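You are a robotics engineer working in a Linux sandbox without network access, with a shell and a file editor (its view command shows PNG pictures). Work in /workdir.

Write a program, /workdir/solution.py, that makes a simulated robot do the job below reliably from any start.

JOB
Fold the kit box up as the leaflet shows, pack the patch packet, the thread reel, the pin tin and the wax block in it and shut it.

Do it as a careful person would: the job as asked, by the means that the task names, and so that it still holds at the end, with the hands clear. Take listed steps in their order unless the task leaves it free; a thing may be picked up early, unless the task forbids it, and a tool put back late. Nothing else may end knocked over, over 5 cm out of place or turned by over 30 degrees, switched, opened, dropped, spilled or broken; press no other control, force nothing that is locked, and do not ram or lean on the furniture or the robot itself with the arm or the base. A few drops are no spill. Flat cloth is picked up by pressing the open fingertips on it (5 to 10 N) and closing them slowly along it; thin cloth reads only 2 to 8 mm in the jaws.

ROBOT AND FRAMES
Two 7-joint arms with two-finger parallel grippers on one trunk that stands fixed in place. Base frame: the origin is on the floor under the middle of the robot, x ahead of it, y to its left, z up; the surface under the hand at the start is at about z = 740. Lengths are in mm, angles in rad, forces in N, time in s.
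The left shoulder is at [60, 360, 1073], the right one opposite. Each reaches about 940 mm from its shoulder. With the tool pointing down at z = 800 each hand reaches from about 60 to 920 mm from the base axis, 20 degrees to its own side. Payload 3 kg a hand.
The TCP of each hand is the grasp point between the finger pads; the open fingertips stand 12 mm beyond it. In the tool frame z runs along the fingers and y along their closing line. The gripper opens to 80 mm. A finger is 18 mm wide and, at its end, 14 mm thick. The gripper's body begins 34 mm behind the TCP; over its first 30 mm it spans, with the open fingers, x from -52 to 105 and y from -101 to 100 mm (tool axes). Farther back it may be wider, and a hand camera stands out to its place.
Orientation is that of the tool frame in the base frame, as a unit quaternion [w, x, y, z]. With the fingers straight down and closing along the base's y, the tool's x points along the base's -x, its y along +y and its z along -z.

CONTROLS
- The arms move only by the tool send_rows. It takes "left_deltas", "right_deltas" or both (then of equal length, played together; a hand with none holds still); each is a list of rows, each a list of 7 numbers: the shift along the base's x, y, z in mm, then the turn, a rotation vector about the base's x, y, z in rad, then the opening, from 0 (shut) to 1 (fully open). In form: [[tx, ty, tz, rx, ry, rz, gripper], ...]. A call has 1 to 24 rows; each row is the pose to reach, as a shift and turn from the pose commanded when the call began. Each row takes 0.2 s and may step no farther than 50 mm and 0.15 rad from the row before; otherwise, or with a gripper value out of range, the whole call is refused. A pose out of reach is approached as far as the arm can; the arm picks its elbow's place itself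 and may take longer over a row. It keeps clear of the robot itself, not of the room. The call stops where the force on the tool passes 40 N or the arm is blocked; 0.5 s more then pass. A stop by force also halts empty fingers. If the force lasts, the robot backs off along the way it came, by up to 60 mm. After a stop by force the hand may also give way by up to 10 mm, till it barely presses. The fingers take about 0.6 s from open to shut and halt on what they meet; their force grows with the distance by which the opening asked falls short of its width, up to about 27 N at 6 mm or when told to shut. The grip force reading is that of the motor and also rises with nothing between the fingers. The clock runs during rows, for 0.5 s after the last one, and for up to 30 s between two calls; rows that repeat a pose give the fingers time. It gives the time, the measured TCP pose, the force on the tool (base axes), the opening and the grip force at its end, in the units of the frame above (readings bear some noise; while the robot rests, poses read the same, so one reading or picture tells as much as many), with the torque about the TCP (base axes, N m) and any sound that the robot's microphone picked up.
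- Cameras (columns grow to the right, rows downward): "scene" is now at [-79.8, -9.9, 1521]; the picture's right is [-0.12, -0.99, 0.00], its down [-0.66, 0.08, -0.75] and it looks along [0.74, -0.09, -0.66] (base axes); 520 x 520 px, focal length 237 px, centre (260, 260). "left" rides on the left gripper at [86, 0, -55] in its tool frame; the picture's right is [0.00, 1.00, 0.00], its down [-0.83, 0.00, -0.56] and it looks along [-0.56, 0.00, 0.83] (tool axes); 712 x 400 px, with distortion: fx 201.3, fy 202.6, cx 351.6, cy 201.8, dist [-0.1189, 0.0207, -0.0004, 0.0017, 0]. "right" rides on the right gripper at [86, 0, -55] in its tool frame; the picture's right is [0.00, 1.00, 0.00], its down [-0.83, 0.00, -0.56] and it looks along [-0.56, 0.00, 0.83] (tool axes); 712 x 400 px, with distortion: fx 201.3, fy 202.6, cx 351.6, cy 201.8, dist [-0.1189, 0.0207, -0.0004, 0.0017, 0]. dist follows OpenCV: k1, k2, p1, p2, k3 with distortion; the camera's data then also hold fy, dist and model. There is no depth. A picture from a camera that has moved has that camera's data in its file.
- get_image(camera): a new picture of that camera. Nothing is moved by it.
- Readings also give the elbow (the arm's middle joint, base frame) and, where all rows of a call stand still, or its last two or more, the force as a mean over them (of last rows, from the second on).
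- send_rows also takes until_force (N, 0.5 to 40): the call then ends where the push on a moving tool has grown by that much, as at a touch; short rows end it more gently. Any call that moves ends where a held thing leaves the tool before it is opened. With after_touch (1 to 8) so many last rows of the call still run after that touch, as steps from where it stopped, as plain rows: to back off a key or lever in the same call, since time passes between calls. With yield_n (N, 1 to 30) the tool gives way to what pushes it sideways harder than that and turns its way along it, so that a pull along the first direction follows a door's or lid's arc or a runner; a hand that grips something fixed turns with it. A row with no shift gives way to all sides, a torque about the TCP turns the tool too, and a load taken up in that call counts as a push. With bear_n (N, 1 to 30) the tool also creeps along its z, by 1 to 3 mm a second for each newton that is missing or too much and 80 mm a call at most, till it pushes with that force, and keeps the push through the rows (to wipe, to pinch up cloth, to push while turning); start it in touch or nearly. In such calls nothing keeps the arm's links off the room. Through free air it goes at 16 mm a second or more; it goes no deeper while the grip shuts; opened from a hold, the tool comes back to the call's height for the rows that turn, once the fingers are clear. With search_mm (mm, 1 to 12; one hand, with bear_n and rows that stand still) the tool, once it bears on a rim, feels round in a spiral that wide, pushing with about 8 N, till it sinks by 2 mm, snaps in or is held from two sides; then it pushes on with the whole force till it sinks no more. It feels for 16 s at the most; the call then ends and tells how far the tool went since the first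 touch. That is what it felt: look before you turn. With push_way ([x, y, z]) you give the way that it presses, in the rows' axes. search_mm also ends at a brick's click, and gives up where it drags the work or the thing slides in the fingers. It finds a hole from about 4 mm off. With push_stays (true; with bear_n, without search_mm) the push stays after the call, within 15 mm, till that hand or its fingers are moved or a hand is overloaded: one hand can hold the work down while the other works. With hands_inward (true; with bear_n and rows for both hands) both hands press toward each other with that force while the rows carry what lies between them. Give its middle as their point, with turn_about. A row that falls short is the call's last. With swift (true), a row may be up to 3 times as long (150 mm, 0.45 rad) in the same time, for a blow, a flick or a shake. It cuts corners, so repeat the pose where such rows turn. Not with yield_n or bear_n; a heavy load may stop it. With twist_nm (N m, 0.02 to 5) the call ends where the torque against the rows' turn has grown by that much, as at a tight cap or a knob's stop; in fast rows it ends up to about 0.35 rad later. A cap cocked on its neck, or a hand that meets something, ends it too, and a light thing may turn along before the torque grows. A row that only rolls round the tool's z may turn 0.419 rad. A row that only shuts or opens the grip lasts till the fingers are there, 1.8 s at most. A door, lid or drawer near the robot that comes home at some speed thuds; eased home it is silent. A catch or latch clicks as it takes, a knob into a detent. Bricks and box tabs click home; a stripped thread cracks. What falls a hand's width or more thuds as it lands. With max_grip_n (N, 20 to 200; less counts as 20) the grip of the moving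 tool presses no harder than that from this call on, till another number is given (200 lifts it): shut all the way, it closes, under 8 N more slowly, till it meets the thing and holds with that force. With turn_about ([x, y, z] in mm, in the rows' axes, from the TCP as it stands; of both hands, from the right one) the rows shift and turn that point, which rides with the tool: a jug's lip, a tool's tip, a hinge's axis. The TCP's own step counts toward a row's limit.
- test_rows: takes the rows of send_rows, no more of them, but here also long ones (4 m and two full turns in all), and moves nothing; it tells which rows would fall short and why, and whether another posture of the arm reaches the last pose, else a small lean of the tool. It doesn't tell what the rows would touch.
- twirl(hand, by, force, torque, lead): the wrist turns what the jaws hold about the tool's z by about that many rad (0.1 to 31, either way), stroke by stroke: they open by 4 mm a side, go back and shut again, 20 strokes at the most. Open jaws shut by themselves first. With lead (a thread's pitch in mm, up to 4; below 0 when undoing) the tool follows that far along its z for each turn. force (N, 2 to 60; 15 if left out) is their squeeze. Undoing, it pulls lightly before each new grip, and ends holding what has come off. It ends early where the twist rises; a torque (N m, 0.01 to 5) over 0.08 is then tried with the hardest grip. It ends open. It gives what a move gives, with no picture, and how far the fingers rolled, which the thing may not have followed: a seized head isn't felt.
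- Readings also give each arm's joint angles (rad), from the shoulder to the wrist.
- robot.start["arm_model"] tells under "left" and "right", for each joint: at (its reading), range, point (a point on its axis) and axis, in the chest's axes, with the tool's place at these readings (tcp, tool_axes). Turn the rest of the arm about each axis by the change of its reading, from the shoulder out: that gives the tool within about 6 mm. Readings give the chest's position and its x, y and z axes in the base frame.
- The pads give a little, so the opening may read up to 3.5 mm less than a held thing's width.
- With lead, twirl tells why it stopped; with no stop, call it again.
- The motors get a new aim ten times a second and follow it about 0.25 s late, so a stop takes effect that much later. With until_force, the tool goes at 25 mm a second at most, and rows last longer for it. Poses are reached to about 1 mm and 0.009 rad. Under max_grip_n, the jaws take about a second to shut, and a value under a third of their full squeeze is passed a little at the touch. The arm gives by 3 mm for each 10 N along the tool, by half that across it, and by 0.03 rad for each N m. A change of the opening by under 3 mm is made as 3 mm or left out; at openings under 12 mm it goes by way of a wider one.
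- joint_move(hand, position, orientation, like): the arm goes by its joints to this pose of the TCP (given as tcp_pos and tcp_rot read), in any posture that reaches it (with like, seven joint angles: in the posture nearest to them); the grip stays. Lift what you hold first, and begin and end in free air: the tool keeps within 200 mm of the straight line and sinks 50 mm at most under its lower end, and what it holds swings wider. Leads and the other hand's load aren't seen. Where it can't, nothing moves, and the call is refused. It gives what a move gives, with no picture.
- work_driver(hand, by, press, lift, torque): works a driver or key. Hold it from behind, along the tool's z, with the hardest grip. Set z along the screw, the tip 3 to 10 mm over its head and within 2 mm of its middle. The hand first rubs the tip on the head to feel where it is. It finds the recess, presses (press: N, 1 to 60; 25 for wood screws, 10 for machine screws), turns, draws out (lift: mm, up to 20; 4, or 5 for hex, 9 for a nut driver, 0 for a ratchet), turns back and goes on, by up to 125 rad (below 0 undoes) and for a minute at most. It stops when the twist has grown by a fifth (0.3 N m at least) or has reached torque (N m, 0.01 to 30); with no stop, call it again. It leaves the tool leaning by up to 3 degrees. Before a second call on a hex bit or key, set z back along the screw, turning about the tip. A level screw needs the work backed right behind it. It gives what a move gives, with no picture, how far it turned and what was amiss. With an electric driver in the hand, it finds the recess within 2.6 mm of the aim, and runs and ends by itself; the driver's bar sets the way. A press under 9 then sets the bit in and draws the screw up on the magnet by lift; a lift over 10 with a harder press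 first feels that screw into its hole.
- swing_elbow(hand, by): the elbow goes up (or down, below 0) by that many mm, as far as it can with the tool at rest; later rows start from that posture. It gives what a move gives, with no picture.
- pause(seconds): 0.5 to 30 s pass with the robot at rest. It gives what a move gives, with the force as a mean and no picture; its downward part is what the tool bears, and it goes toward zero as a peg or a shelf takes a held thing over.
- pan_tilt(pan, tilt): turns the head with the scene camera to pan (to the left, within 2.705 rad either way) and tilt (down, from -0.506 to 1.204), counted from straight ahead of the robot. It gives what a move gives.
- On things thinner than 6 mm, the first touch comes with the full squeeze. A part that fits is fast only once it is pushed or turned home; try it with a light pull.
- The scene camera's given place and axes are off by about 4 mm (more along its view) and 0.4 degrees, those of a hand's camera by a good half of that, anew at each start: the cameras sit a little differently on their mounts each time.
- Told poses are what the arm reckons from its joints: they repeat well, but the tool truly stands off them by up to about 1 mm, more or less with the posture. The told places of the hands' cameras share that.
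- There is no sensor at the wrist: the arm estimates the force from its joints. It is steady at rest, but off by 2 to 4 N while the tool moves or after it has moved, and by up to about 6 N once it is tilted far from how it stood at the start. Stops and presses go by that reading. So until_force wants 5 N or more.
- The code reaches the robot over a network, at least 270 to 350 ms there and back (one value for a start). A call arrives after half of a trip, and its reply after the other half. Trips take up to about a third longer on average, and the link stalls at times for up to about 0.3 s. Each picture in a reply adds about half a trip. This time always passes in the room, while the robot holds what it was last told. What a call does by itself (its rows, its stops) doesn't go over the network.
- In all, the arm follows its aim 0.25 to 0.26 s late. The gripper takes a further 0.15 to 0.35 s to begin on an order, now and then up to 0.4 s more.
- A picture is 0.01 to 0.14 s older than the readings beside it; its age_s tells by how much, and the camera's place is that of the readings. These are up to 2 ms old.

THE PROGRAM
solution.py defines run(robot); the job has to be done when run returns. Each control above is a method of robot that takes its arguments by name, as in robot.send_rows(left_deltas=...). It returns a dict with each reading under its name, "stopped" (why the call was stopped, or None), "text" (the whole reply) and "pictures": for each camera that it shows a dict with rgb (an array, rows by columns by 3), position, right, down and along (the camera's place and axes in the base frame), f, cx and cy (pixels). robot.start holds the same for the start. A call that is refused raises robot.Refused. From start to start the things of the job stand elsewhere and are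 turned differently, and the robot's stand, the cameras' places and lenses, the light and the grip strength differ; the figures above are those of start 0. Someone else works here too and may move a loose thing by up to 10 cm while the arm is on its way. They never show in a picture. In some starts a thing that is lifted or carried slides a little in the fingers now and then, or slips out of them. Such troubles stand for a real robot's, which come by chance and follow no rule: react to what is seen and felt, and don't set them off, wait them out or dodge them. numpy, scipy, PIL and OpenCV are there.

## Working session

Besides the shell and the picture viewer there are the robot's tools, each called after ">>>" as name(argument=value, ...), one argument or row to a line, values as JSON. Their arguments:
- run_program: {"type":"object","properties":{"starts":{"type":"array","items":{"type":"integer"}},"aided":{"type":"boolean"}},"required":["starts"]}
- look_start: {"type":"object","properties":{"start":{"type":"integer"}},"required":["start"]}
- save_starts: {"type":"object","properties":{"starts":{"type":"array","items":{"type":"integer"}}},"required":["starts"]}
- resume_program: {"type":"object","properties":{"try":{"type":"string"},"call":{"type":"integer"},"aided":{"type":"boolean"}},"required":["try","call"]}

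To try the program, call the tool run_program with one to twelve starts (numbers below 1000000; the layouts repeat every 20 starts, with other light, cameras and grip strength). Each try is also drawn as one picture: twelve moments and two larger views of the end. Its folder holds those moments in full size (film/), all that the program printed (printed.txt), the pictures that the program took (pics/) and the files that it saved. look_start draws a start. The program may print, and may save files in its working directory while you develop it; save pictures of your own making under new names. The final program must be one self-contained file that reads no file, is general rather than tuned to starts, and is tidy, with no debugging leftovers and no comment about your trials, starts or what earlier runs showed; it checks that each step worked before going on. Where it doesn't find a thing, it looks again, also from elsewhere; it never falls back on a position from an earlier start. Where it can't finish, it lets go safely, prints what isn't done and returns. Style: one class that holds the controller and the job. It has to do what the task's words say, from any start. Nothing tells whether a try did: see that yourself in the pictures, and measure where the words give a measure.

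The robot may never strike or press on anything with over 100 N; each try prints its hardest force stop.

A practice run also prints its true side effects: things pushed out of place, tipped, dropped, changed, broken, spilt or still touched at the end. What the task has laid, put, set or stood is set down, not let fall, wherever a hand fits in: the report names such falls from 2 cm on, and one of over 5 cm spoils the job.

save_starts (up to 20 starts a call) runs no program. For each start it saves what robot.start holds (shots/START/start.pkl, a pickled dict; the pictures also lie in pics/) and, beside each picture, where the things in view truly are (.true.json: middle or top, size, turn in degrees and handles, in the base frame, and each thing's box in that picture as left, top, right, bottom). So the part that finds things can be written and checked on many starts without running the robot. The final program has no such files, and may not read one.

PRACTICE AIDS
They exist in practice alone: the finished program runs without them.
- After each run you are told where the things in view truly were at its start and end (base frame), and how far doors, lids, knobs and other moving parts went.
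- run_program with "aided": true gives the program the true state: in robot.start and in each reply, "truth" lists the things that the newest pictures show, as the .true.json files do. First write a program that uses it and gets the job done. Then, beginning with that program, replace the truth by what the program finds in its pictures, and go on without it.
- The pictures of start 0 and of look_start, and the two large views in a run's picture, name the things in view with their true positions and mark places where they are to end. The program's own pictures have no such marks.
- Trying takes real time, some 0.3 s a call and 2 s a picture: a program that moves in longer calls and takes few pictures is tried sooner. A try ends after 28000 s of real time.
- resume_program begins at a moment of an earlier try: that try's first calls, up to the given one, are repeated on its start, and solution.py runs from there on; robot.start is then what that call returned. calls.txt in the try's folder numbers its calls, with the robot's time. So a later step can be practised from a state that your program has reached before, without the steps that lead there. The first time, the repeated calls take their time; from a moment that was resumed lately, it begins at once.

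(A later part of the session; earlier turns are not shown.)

View /workdir/v/all.png

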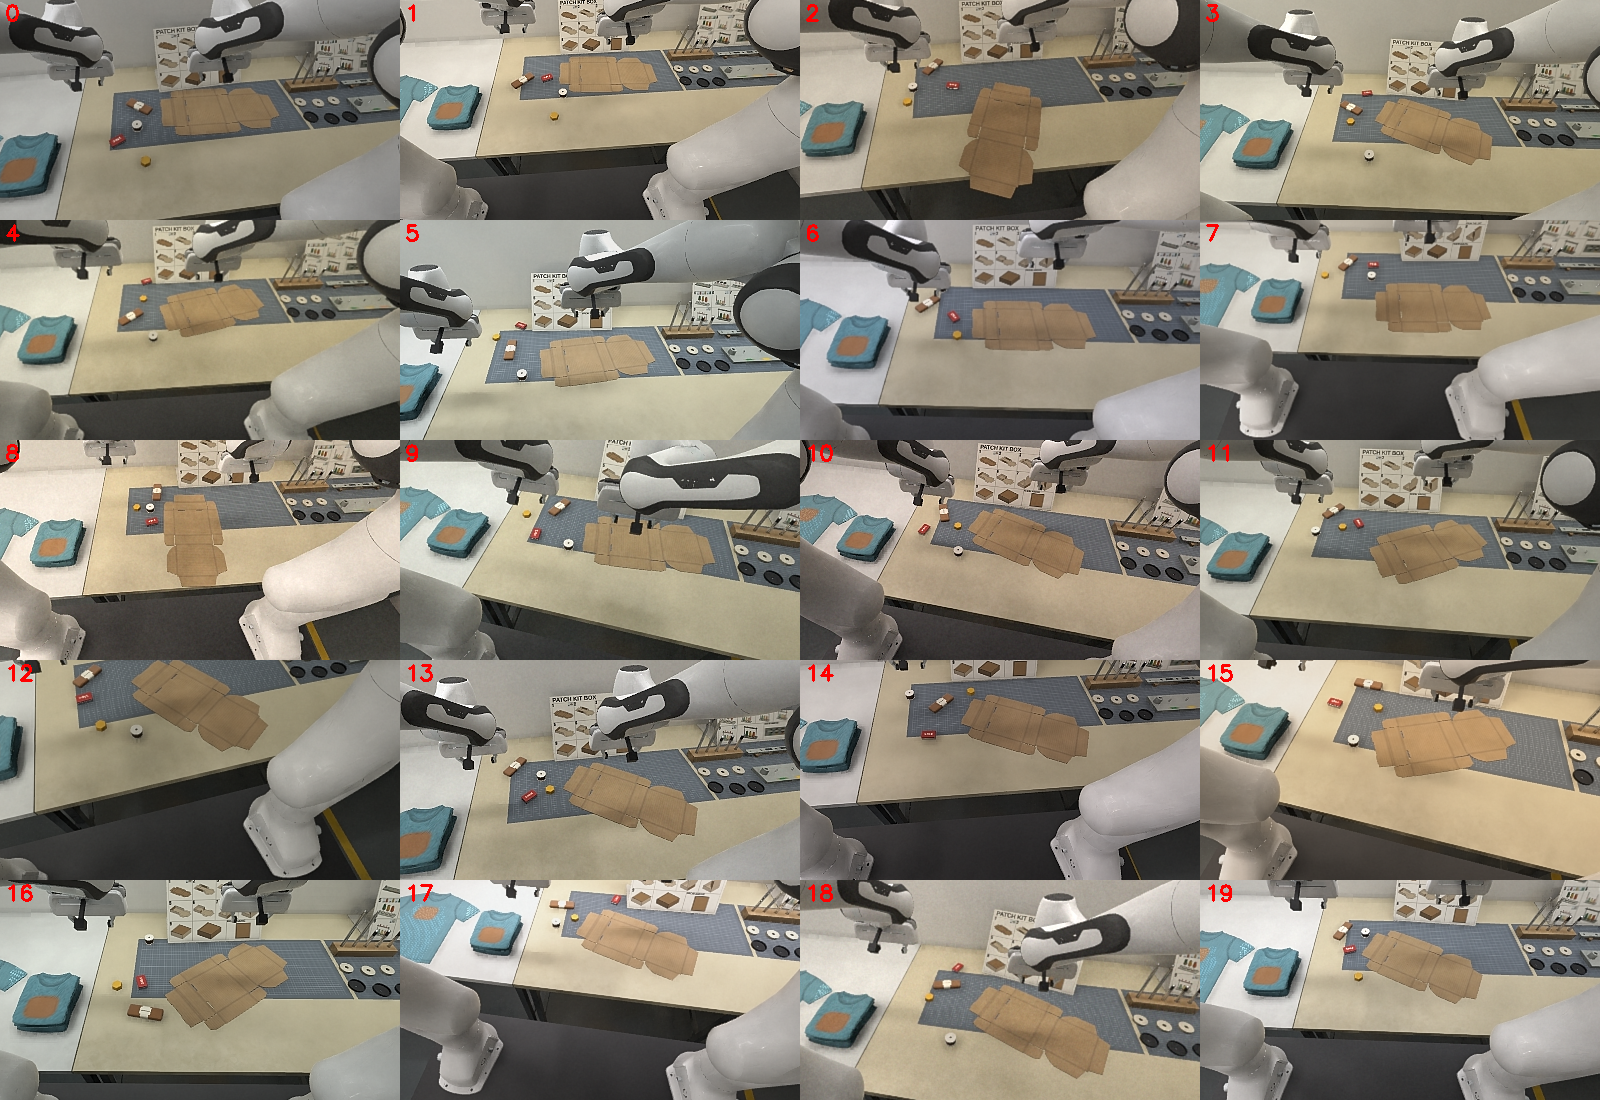

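View /workdir/v/r0.png

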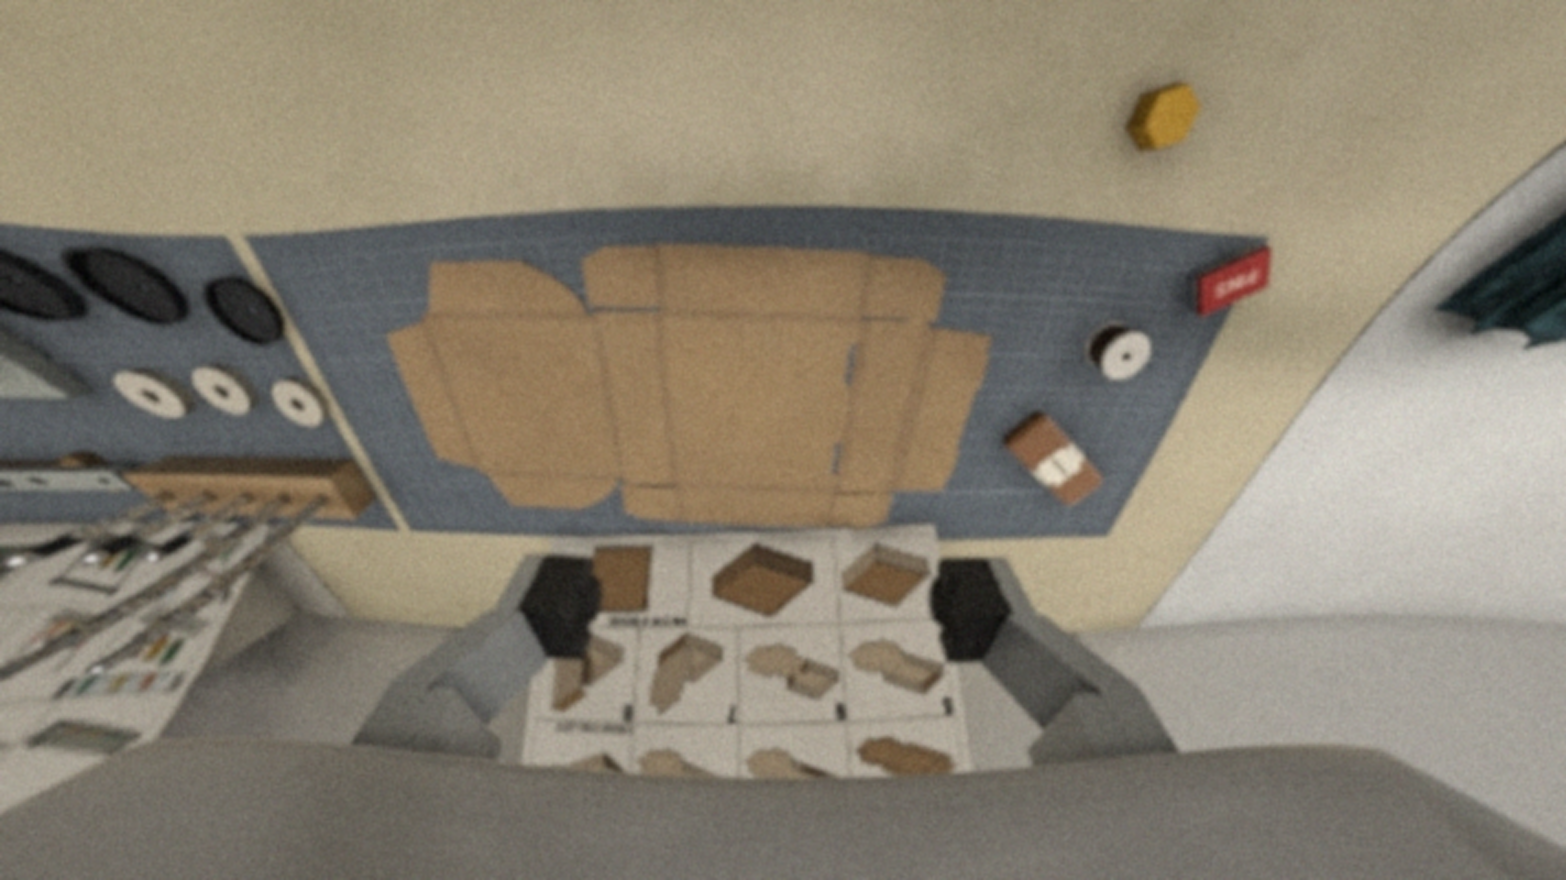

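```bash
cd /workdir; cat > solution.py <<'E'
import numpy as np, pickle
from scipy.spatial.transform import Rotation as Rot
def q2R(q): return Rot.from_quat([q[1],q[2],q[3],q[0]]).as_matrix()
DOWN=np.diag([-1.,1,-1])
def rv(v): return Rot.from_rotvec(v).as_matrix()
def run(robot):
    st={'r':robot.start}
    def go(h,p,R,g):
        r=st['r']; p0=np.array(r[h+'_tcp_pos']); R0=q2R(r[h+'_tcp_rot'])
        d=np.array(p)-p0; w=Rot.from_matrix(R@R0.T).as_rotvec()
        n=int(max(np.linalg.norm(d)/35,np.linalg.norm(w)/0.12,1))+1
        rows=[[*(d*k/n),*(w*k/n),g] for k in range(1,n+1)]
        r=robot.send_rows(**{h+'_deltas':[[float(x) for x in a] for a in rows]})
        st['r']=r
        print(r['text']); print(list(r['pictures']), r.keys())
        return r
    def pic(c):
        r=robot.get_image(camera=c)
        print(r['text'], r.keys())
    go('right',[680,-240,1000],rv([0,-1.2,0])@DOWN,1)
    pic('right')
    go('right',[740,-170,1000],rv([0,-1.3,0])@DOWN,1)
    pic('right')
    go('right',[740,-350,1000],rv([0,-1.3,0])@DOWN,1)
    pic('right')
    go('right',[740,-350,920],rv([0,-1.3,0])@DOWN,1)
    pic('right')
    go('right',[740,-170,920],rv([0,-1.3,0])@DOWN,1)
    pic('right')
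    go('right',[700,-300,920],rv([0,0.3,0])@DOWN,1)
    pic('right')
    go('right',[700,-170,850],rv([0,0.3,0])@DOWN,1)
    pic('right')
    go('right',[700,-450,850],rv([0,0.3,0])@DOWN,1)
    pic('right')
    print(r if False else st['r'].get('truth'))
E
```

```text
(no output)
```

>>> run_program(
  starts=[0],
  aided=true,
)

```text
start 0: the program ran to its end; ended at 24 s after 16 calls; force stops 0; side effects: none; picture: runs/002_start0/film.png
truly, at the start (base frame, mm): kit box middle [634.0, -253.0, 741.0], turned 178.0 degrees; patch packet middle [681.0, 34.0, 750.0], turned -129.0 degrees; kit box inside top [634.0, -255.0, 743.0], turned 178.0 degrees; thread reel middle [564.0, 45.0, 754.0], turned -8.0 degrees; pin tin middle [501.0, 125.0, 749.0], turned -60.0 degrees; wax block middle [400.0, 19.0, 749.0], turned -99.0 degrees; kit box right side middle [522.0, -249.0, 741.0], turned to 0.0 degrees (shut 90.0, open 0.0); kit box right front ear middle [526.0, -141.0, 741.0], turned to -0.0 degrees (shut 90.0, open 0.0); kit box right back ear middle [518.0, -355.0, 741.0], turned to 0.0 degrees (shut 90.0, open 0.0); kit box front wall middle [638.0, -146.0, 741.0], turned to -0.0 degrees (shut 90.0, open 0.0); kit box back wall middle [630.0, -360.0, 741.0], turned to -0.0 degrees (shut 90.0, open 0.0); kit box wall top middle [639.0, -117.0, 741.0], turned to -0.0 degrees (shut 90.0, open 0.0); folded teal t-shirt middle [444.0, 436.0, 791.0], turned -90.0 degrees; kit box inner wall middle [640.0, -89.0, 741.0], turned to -0.0 degrees (shut 90.0, open 0.0); kit box right lid wing middle [524.0, -462.0, 741.0], turned to 0.0 degrees (shut 90.0, open 0.0); folded teal t-shirt middle [446.0, 442.0, 771.0], turned -89.0 degrees
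truly, at the end (base frame, mm): kit box middle [634.0, -253.0, 741.0], turned 178.0 degrees; patch packet middle [681.0, 34.0, 750.0], turned -129.0 degrees; kit box inside top [634.0, -255.0, 743.0], turned 178.0 degrees; thread reel middle [564.0, 45.0, 754.0], turned -8.0 degrees; pin tin middle [501.0, 125.0, 749.0], turned -60.0 degrees; wax block middle [400.0, 19.0, 749.0], turned -99.0 degrees; kit box left lid wing middle [727.0, -470.0, 741.0], turned to 0.0 degrees (shut 90.0, open 0.0); kit box lid middle [626.0, -462.0, 741.0], turned to 0.0 degrees (shut 90.0, open 0.0); kit box left back ear middle [741.0, -364.0, 741.0], turned to 0.0 degrees (shut 90.0, open 0.0); kit box back wall middle [630.0, -360.0, 741.0], turned to -0.0 degrees (shut 90.0, open 0.0); kit box lid flap middle [622.0, -560.0, 741.0], turned to 0.0 degrees (shut 90.0, open 0.0); kit box right lid wing middle [524.0, -462.0, 741.0], turned to 0.0 degrees (shut 90.0, open 0.0); kit box left side middle [746.0, -258.0, 741.0], turned to 0.0 degrees (shut 90.0, open 0.0); kit box right back ear middle [518.0, -355.0, 741.0], turned to 0.0 degrees (shut 90.0, open 0.0); box leaflet middle [877.0, -271.0, 873.0], turned -87.0 degrees; mast middle [718.0, -718.0, 851.0], turned -90.0 degrees
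truly, parts that move: kit box right side turns from 90 (shut) to 0 (open) degrees: 0 at the start, 0 to 0 on the way, 0 at the end; kit box right front ear turns from 90 (shut) to 0 (open) degrees: -0 at the start, -0 to -0 on the way, -0 at the end; kit box right back ear turns from 90 (shut) to 0 (open) degrees: 0 at the start, 0 to 0 on the way, 0 at the end; kit box front wall turns from 90 (shut) to 0 (open) degrees: -0 at the start, -0 to -0 on the way, -0 at the end; kit box back wall turns from 90 (shut) to 0 (open) degrees: -0 at the start, -0 to -0 on the way, -0 at the end; kit box wall top turns from 90 (shut) to 0 (open) degrees: -0 at the start, -0 to -0 on the way, -0 at the end; kit box inner wall turns from 90 (shut) to 0 (open) degrees: -0 at the start, -0 to -0 on the way, -0 at the end; kit box right lid wing turns from 90 (shut) to 0 (open) degrees: 0 at the start, 0 to 0 on the way, 0 at the end
0], 'yaw': -129.0, 'tilt': 0, 'foot_top_z': [740.0, 760.0]}, {'name': 'kit box inside', 'top': [634.0, -255.0, 743.0], 'size': [146.0, 126.0], 'yaw': 178.0}, {'name': 'thread reel', 'centre': [564.0, 45.0, 754.0], 'size': [40.0, 40.0, 28.0], 'yaw': -8.0, 'tilt': 0, 'foot_top_z': [740.0, 768.0]}, {'name': 'pin tin', 'centre': [501.0, 125.0, 749.0], 'size': [58.0, 36.0, 19.0], 'yaw': -60.0, 'tilt': 0, 'foot_top_z': [740.0, 759.0]}, {'name': 'wax block', 'centre': [400.0, 19.0, 749.0], 'size': [36.0, 42.0, 18.0], 'yaw': -99.0, 'tilt': 0, 'foot_top_z': [740.0, 758.0]}, {'name': 'kit box left lid wing', 'centre': [727.0, -470.0, 741.0], 'handles': [[742.0, -482.0, 741.0]], 'moves': 'turns', 'axis': [-0.04, -1.0, 0.0], 'pivot': [707.0, -466.0, 741.0], 'now': 0.0, 'shut_open': [90.0, 0.0]}, {'name': 'kit box lid', 'centre': [626.0, -462.0, 741.0], 'moves': 'turns',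 'axis': [-1.0, 0.04, 0.0], 'pivot': [629.0, -386.0, 741.0], 'now': 0.0, 'shut_open': [90.0, 0.0]}, {'name': 'kit box left back ear', 'centre': [741.0, -364.0, 741.0], 'handles': [[730.0, -386.0, 741.0]], 'moves': 'turns', 'axis': [-1.0, 0.04, 0.0], 'pivot': [743.0, -336.0, 741.0], 'now': 0.0, 'shut_open': [90.0, 0.0]}, {'name': 'kit box back wall', 'centre': [630.0, -360.0, 741.0], 'moves': 'turns', 'axis': [-1.0, 0.04, 0.0], 'pivot': [631.0, -335.0, 741.0], 'now': -0.0, 'shut_open': [90.0, 0.0]}, {'name': 'kit box lid flap', 'centre': [622.0, -560.0, 741.0], 'handles': [[621.0, -574.0, 741.0]], 'moves': 'turns', 'axis': [-1.0, 0.04, 0.0], 'pivot': [622.0, -539.0, 741.0], 'now': 0.0, 'shut_open': [90.0, 0.0]}, {'name': 'kit box right lid wing', 'centre': [524.0, -462.0, 741.0], 'handles': [[508.0, -473.0, 741.0]], 'moves': 'turns', 'axis': [0.04, 1.0, 0.0], 'pivot': [544.0, -459.0, 741.0], 'now': 0.0, 'shut_open': [90.0, 0.0]}, {'name': 'kit box left side', 'centre': [746.0, -258.0, 741.0], 'moves': 'turns', 'axis': [-0.04, -1.0, 0.0], 'pivot': [720.0, -257.0, 741.0], 'now': 0.0, 'shut_open': [90.0, 0.0]}, {'name': 'kit box right back ear', 'centre': [518.0, -355.0, 741.0], 'handles': [[521.0, -378.0, 741.0]], 'moves': 'turns', 'axis': [-1.0, 0.04, 0.0], 'pivot': [518.0, -327.0, 741.0], 'now': 0.0, 'shut_open': [90.0, 0.0]}, {'name': 'box leaflet', 'centre': [877.0, -271.0, 873.0], 'size': [420.0, 193.0, 265.0], 'yaw': -87.0, 'tilt': 0, 'foot_top_z': [740.0, 1005.0]}, {'name': 'mast', 'centre': [718.0, -718.0, 851.0], 'size': [12.0, 12.0, 210.0], 'yaw': -90.0, 'tilt': 0, 'foot_top_z': [746.0, 956.0]}]
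```

```bash
cd /workdir; ls -R runs/002_start0; head -60 runs/002_start0/printed.txt | cut -c1-600; cat runs/002_start0/calls.txt | cut -c1-200
```

```text
runs/002_start0:
calls.txt
film
film.png
pics
printed.txt
solution.py

runs/002_start0/film:
00_0s.png
01_0s.png
02_5s.png
03_5s.png
04_12s.png
05_12s.png
06_18s.png
07_18s.png
08_24s.png
09_24s.png
10_24s.png
11_24s.png

runs/002_start0/pics:
000_left.json
000_left.png
000_right.json
000_right.png
000_scene.json
000_scene.png
003_right.json
003_right.png
005_right.json
005_right.png
007_right.json
007_right.png
010_right.json
010_right.png
012_right.json
012_right.png
015_right.json
015_right.png
017_right.json
017_right.png
020_right.json
020_right.png
t: 5.3
left_tcp_pos: [565.7, 195.4, 1000.8]
left_tcp_rot: [0.0, 0.0, 1.0, 0.0]
left_contact_force: [0.2, -0.5, 0.0]
left_torque: [-0.02, 0.06, 0.16]
left_width: 80.0
left_grasp_force: 0.0
left_joint angles: [0.215, 0.037, 0.101, 2.217, -0.005, 0.888, 0.318]
left_elbow: [149.9, 332.0, 1385.9]
right_tcp_pos: [679.8, -239.8, 999.7]
right_tcp_rot: [0.567, 0.002, 0.824, 0.001]
right_contact_force: [-0.9, 1.0, -5.5]
right_torque: [0.09, -0.72, 0.0]
right_width: 80.0
right_grasp_force: 0.1
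right_joint angles: [-1.464, -1.412, 1.677, 2.208, 2.655, 0.529, -1.288]
right_elbow: [107.9, -40.0, 1114.1]
right joints allow a turn about the tool's z of: [3.84, -2.618]
chest position: [-0.3, 0.0, 1073.1]
chest axes: [[1.0, 0.0, 0.0002], [0.0, 1.0, 0.0], [-0.0002, 0.0, 1.0]]
head pan, tilt: [-0.117, 0.728]
[] dict_keys(['stopped', 'text', 't', 'left_tcp_pos', 'left_tcp_rot', 'left_contact_force', 'left_torque', 'left_width', 'left_grasp_force', 'left_joint angles', 'left_elbow', 'right_tcp_pos', 'right_tcp_rot', 'right_contact_force', 'right_torque', 'right_width', 'right_grasp_force', 'right_joint angles', 'right_elbow', "right joints allow a turn about the tool's z of", 'chest position', 'chest axes', 'head pan, tilt', 'truth', 'pictures'])
taken dict_keys(['stopped', 'text', 'taken', 'truth', 'pictures'])
t: 7.2
left_tcp_pos: [565.8, 195.3, 1000.7]
left_tcp_rot: [0.0, 0.0, 1.0, 0.0]
left_contact_force: [0.2, -1.0, 0.2]
left_torque: [0.07, 0.04, 0.19]
left_width: 80.0
left_grasp_force: 0.1
left_joint angles: [0.215, 0.037, 0.101, 2.217, -0.005, 0.888, 0.318]
left_elbow: [149.2, 331.9, 1386.1]
right_tcp_pos: [740.1, -171.1, 999.8]
right_tcp_rot: [0.603, -0.002, 0.798, -0.004]
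right_contact_force: [0.8, 1.2, -5.6]
right_torque: [0.17, -0.88, -0.1]
right_width: 80.0
right_grasp_force: 0.0
right_joint angles: [-1.585, -1.517, 1.703, 1.885, 2.693, 0.339, -1.21]
right_elbow: [146.0, -45.0, 1079.0]
right joints allow a turn about the tool's z of: [3.665, -2.618]
chest position: [-0.1, -0.1, 1073.1]
chest axes: [[1.0, 0.0, 0.0], [0.0, 1.0, 0.0001], [0.0, -0.0001, 1.0]]
head pan, tilt: [-0.117, 0.728]
[] dict_keys(['stopped', 'text', 't', 'left_tcp_pos', 'left_tcp_rot', 'left_contact_force', 'left_torque', 'left_width', 'left_grasp_force', 'left_joint angles', 'left_elbow', 'right_tcp_pos', 'right_tcp_rot', 'right_contact_force', 'right_torque', 'right_width', 'right_grasp_force', 'right_joint angles', 'right_elbow', "right joints allow a turn about the tool's z of", 'chest position', 'chest axes', 'head pan, tilt', 'truth', 'pictures'])
taken dict_keys(['stopped', 'text', 'taken', 'truth', 'pictures'])
t: 9.8
left_tcp_pos: [565.8, 195.4, 1000.7]
left_tcp_rot: [0.0, 0.0, 1.0, 0.0]
left_contact_force: [0.3, -0.6, -0.2]
left_torque: [0.07, 0.05, 0.2]
left_width: 80.0
left_grasp_force: 0.0
left_joint angles: [0.215, 0.037, 0.101, 2.217, -0.005, 0.888, 0.318]
left_elbow: [150.1, 331.9, 1386.0]
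right_tcp_pos: [739.4, -349.5, 1001.0]
right_tcp_rot: [0.604, -0.002, 0.797, 0.002]
right_contact_force: [-0.9, 0.7, -5.5]
right_torque: [0.36, -0.58, -0.15]
right_width: 80.0
1 5.3 s send_rows
2 5.6 s get_image
3 7.2 s send_rows
4 7.6 s get_image
5 9.8 s send_rows
6 10.1 s get_image
7 11.6 s send_rows
8 11.9 s get_image
9 14.2 s send_rows
10 14.5 s get_image
11 18.3 s send_rows
12 18.6 s get_image
13 20.6 s send_rows
14 21.0 s get_image
15 23.6 s send_rows
16 23.9 s get_image
```

View /workdir/runs/002_start0/film.png

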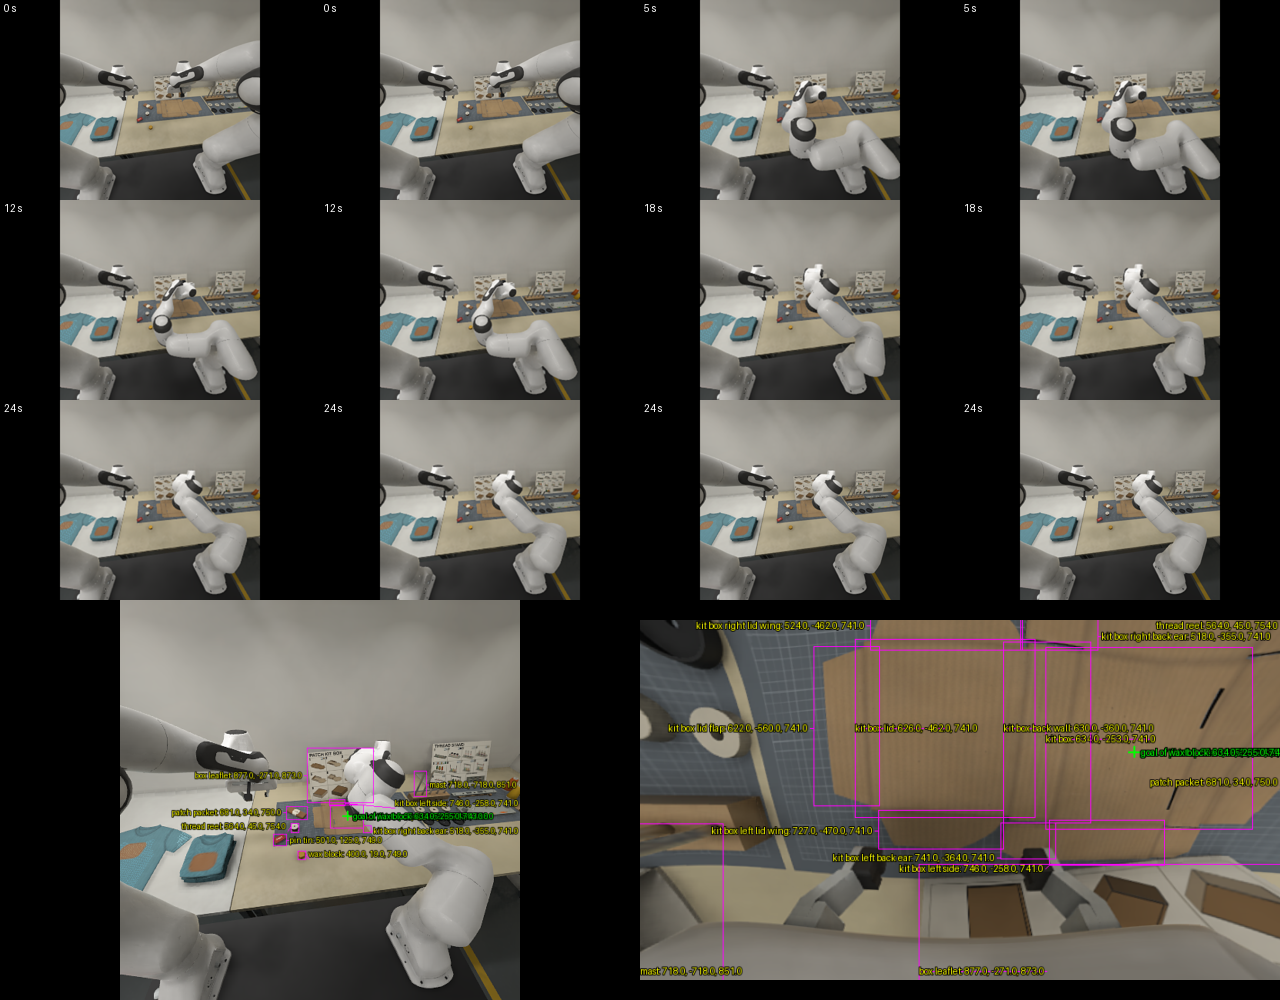

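```bash
cd /workdir; python3 -c "
import cv2,numpy as np
P='runs/002_start0/pics/'
ims=[cv2.imread(P+f'{n:03d}_right.png')[::-1,::-1] for n in (3,5,7,10,12,15,17,20)]
cv2.imwrite('v/a.png',np.vstack([np.hstack(ims[i*2:i*2+2]) for i in range(4)]))
"
```

```text
(no output)
```

View /workdir/v/a.png

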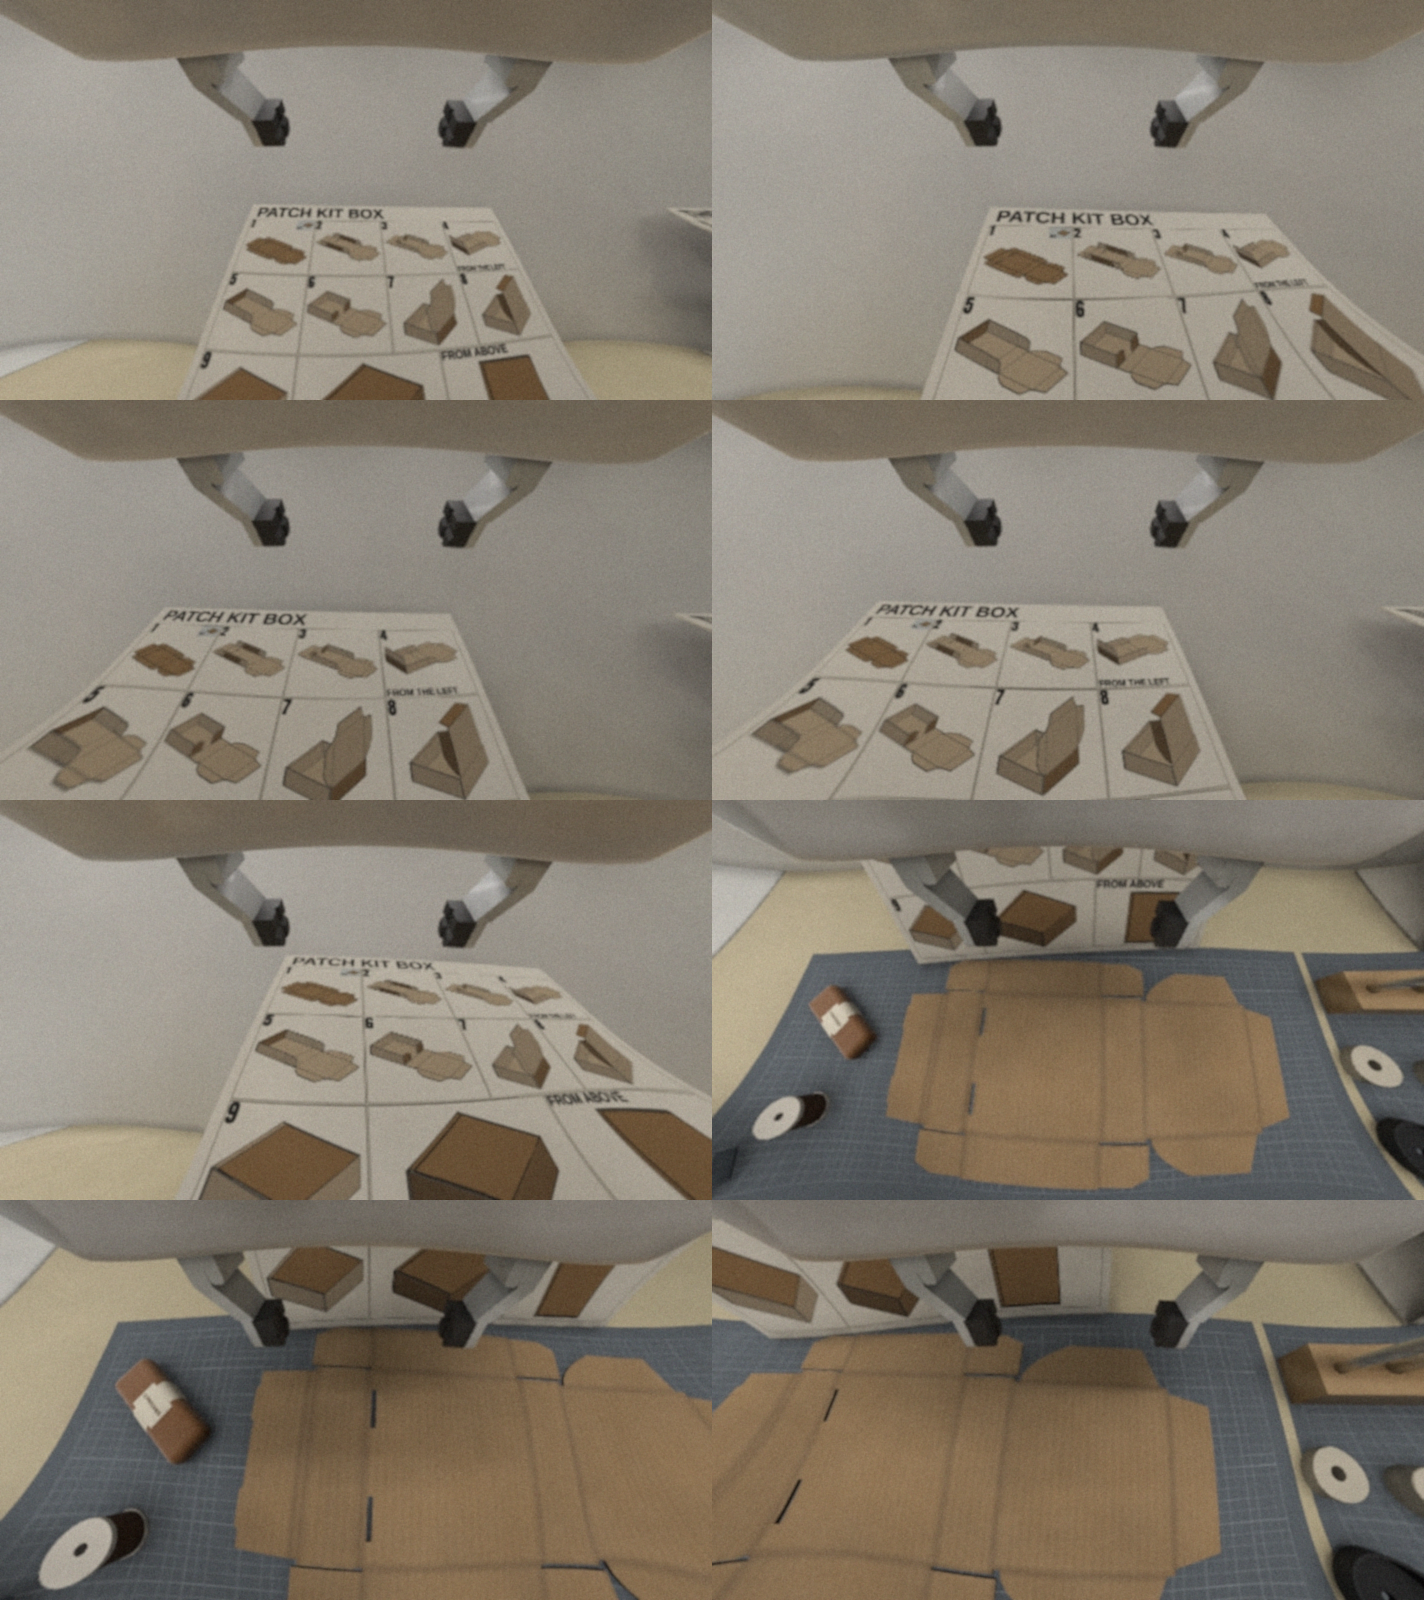

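```bash
cd /workdir; python3 -c "
import cv2,numpy as np
P='runs/002_start0/pics/'
a=cv2.imread(P+'005_right.png')[::-1,::-1][200:400,220:712]
b=cv2.imread(P+'007_right.png')[::-1,::-1][200:400,40:532]
c=cv2.imread(P+'012_right.png')[::-1,::-1][200:400,190:682]
im=np.vstack([a,b,c])
im=cv2.resize(im,None,fx=3,fy=3,interpolation=cv2.INTER_CUBIC)
im=np.clip(im*1.4,0,255)
cv2.imwrite('v/a.png',im)
"; ls runs/002_start0/pics | wc -l; python3 -c "
import cv2;print(cv2.imread('/workdir/runs/002_start0/film/04_12s.png').shape)"
```

```text
22
(400, 640, 3)[ WARN:0@0.157] global loadsave.cpp:1063 imwrite_ Unsupported depth image for selected encoder is fallbacked to CV_8U.
```

View /workdir/v/a.png

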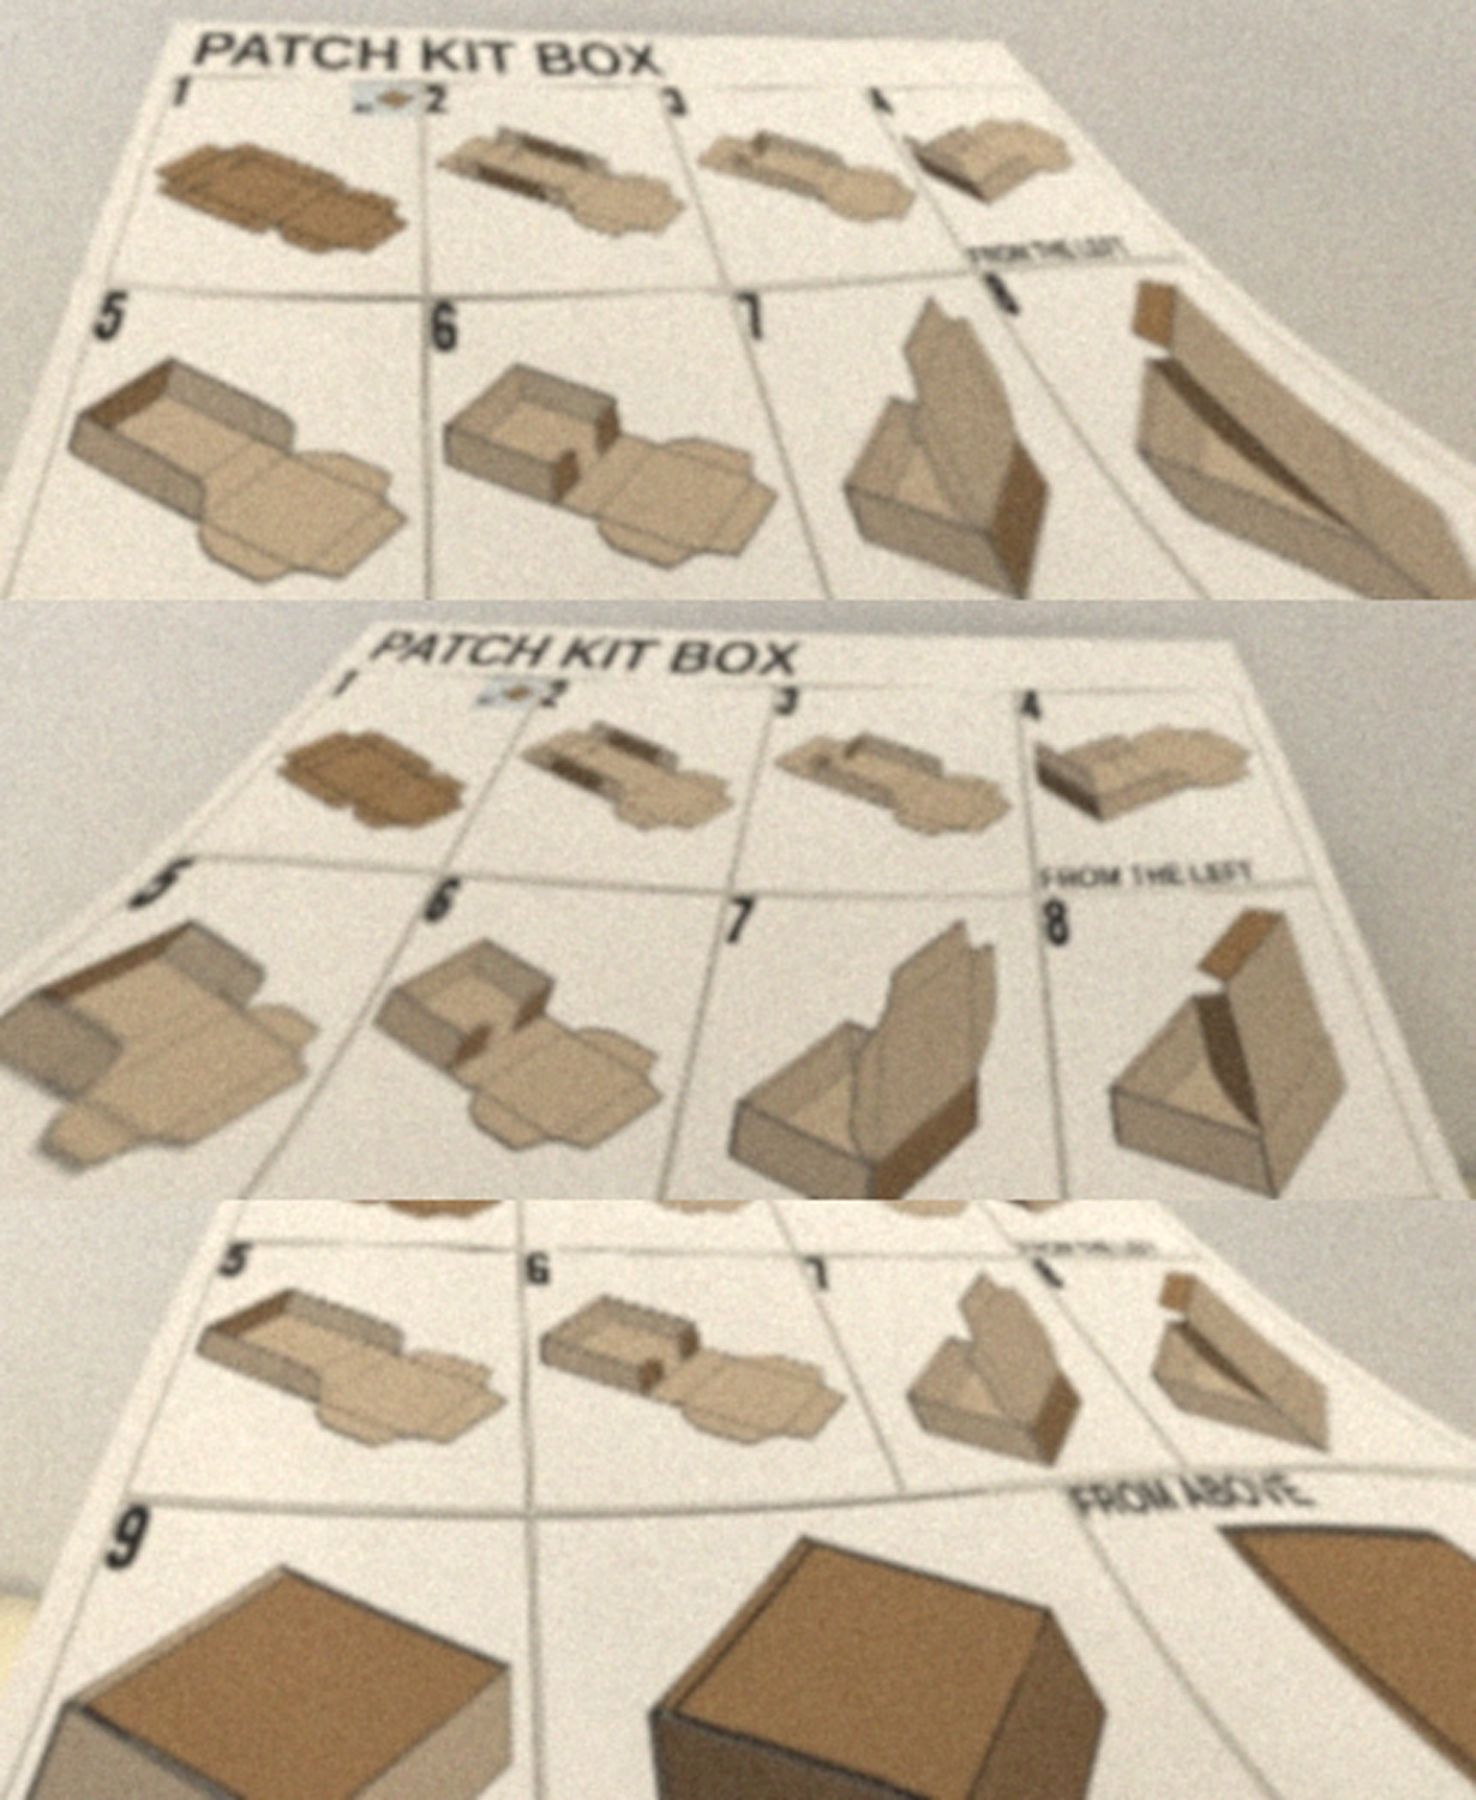

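```bash
cd /workdir; cat > geo.py <<'E'
import json,numpy as np,collections
acc=collections.defaultdict(list)
for s in range(20):
    T={}
    for c in ('scene','left','right'):
        for t in json.load(open(f'shots/{s}/pics/000_{c}.true.json'))['things']:
            T[t['name']]=t
    b=T['kit box']; a=np.radians(b['yaw']); c=np.array(b['centre'])
    R=np.array([[np.cos(a),-np.sin(a),0],[np.sin(a),np.cos(a),0],[0,0,1]])
    for n,t in T.items():
        if 'moves' in t:
            acc[n].append(np.r_[R.T@(np.array(t['pivot'])-c),R.T@(np.array(t['centre'])-c),R.T@np.array(t['axis']),R.T@(np.array(t.get('handles',[c])[0])-c)])
        if n=='kit box inside': print(R.T@(np.array(t['top'])-c))
np.set_printoptions(precision=1,suppress=True,linewidth=200)
for n,v in acc.items(): print(n.ljust(26),len(v),np.mean(v,0))
E
python3 geo.py
cat > rect.py <<'E'
import json,numpy as np,cv2
def load(p):
    c=json.load(open(p+'.json')); c['bgr']=cv2.imread(p+'.png'); return c
def proj(c,P):
    d=P-np.array(c['position']); z=d@np.array(c['along']); x=d@np.array(c['right'])/z; y=d@np.array(c['down'])/z
    if 'dist' in c:
        k1,k2,p1,p2,k3=c['dist']; r=x*x+y*y; g=1+k1*r+k2*r*r+k3*r**3
        x,y=x*g+2*p1*x*y+p2*(r+2*x*x), y*g+p1*(r+2*y*y)+2*p2*x*y
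    return np.stack([c['cx']+c['f']*x,c['cy']+c.get('fy',c['f'])*y],-1),z
def rect(c,ctr,yaw,z,xr,yr,s):
    X,Y=np.meshgrid(np.arange(xr[0],xr[1],1/s),np.arange(yr[1],yr[0],-1/s))
    a=np.radians(yaw)
    P=np.stack([ctr[0]+X*np.cos(a)-Y*np.sin(a),ctr[1]+X*np.sin(a)+Y*np.cos(a),X*0+z],-1)
    uv,zz=proj(c,P); uv[zz<1]=-10
    return cv2.remap(c['bgr'],uv[...,0].astype('f4'),uv[...,1].astype('f4'),cv2.INTER_CUBIC)
if __name__=='__main__':
    ims=[]
    for n in (15,17,20):
        c=load(f'runs/002_start0/pics/{n:03d}_right')
        im=rect(c,(633.8,-253.3),177.8,742.5,(-160,160),(-210,350),2)
        im=np.clip(im*1.4,0,255).astype('u1')
        for x in range(-150,160,50): cv2.line(im,((x+160)*2,0),((x+160)*2,10),(0,0,255)); cv2.putText(im,str(x),((x+160)*2,22),0,.4,(0,0,255))
        for y in range(-200,350,50): cv2.line(im,(0,(350-y)*2),(10,(350-y)*2),(0,0,255)); cv2.putText(im,str(y),(12,(350-y)*2),0,.4,(0,0,255))
        ims.append(im)
    cv2.imwrite('v/a.png',np.hstack(ims))
E
python3 rect.py
```

```text
[-0.06979899  1.99878165  2.        ]
[-0.13951295  1.9951281   2.        ]
[0.21684453 2.2255288  2.        ]
[-0.84523652  1.81261557  2.        ]
[0.20791169 0.9781476  2.        ]
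[0.10452846 0.9945219  2.        ]
[2.4492936e-16 2.0000000e+00 2.0000000e+00]
[0.03490481 1.99969539 2.        ]
[-0.10467191  1.99725907  2.        ]
[0.17431149 1.9923894  2.        ]
[0.29438227 2.21660531 2.        ]
[0.78146226 1.84100971 2.        ]
[-0.19682049  1.40045053  2.        ]
[0.26984467 1.38823048 2.        ]
[0.06107126 2.23523384 2.        ]
[-0.10007217  2.23382756  2.        ]
[0.28934823 2.21726805 2.        ]
[0.29438227 2.21660531 2.        ]
[0.48368953 1.32892605 2.        ]
[0.02205175 2.23595924 2.        ]
kit box right side         16 [ 86.5   0.1   0.  112.2   0.2   0.    0.   -1.    0.    0.    0.    0. ]
kit box right front ear    14 [ 112.8  -78.3    0.   112.  -107.6    0.    -1.     0.     0.   107.7 -130.2    0. ]
kit box right back ear     16 [112.7  78.4   0.  111.9 107.1   0.    1.    0.    0.  107.6 128.9   0. ]
kit box front wall         17 [   0.1  -81.6    0.     0.2 -107.3    0.    -1.    -0.     0.     0.     0.     0. ]
kit box back wall          20 [  0.   81.7   0.   -0.1 107.3   0.    1.    0.    0.    0.    0.    0. ]
kit box wall top           14 [  -0.  -132.6    0.     0.  -136.2    0.    -1.     0.     0.     0.     0.     0. ]
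kit box inner wall         11 [   0.  -139.3    0.    -0.  -164.6    0.    -1.     0.     0.    -0.  -181.5    0. ]
kit box right lid wing     10 [ 81.7 209.5   0.  101.5 212.8   0.    0.   -1.    0.  116.7 224.5   0. ]
kit box lid                9 [ -0.2 132.6   0.   -0.1 209.3   0.    1.    0.    0.    0.    0.    0. ]
kit box left back ear      15 [-112.7   78.1    0.  -112.1  106.8    0.     1.     0.     0.  -101.9  128.6    0. ]
kit box left side          16 [ -86.4    0.1    0.  -112.2    0.     0.    -0.     1.     0.     0.     0.     0. ]
kit box left front ear     9 [-112.8  -78.1    0.  -112.1 -107.3    0.    -1.     0.     0.  -101.8 -130.2    0. ]
kit box left lid wing      7 [ -82.4  209.3    0.  -102.2  212.4    0.    -0.     1.     0.  -117.4  224.3    0. ]
kit box lid flap           1 [ -2.9 285.5   0.   -2.8 306.5   0.    1.    0.    0.   -2.9 320.9   0. ]
```

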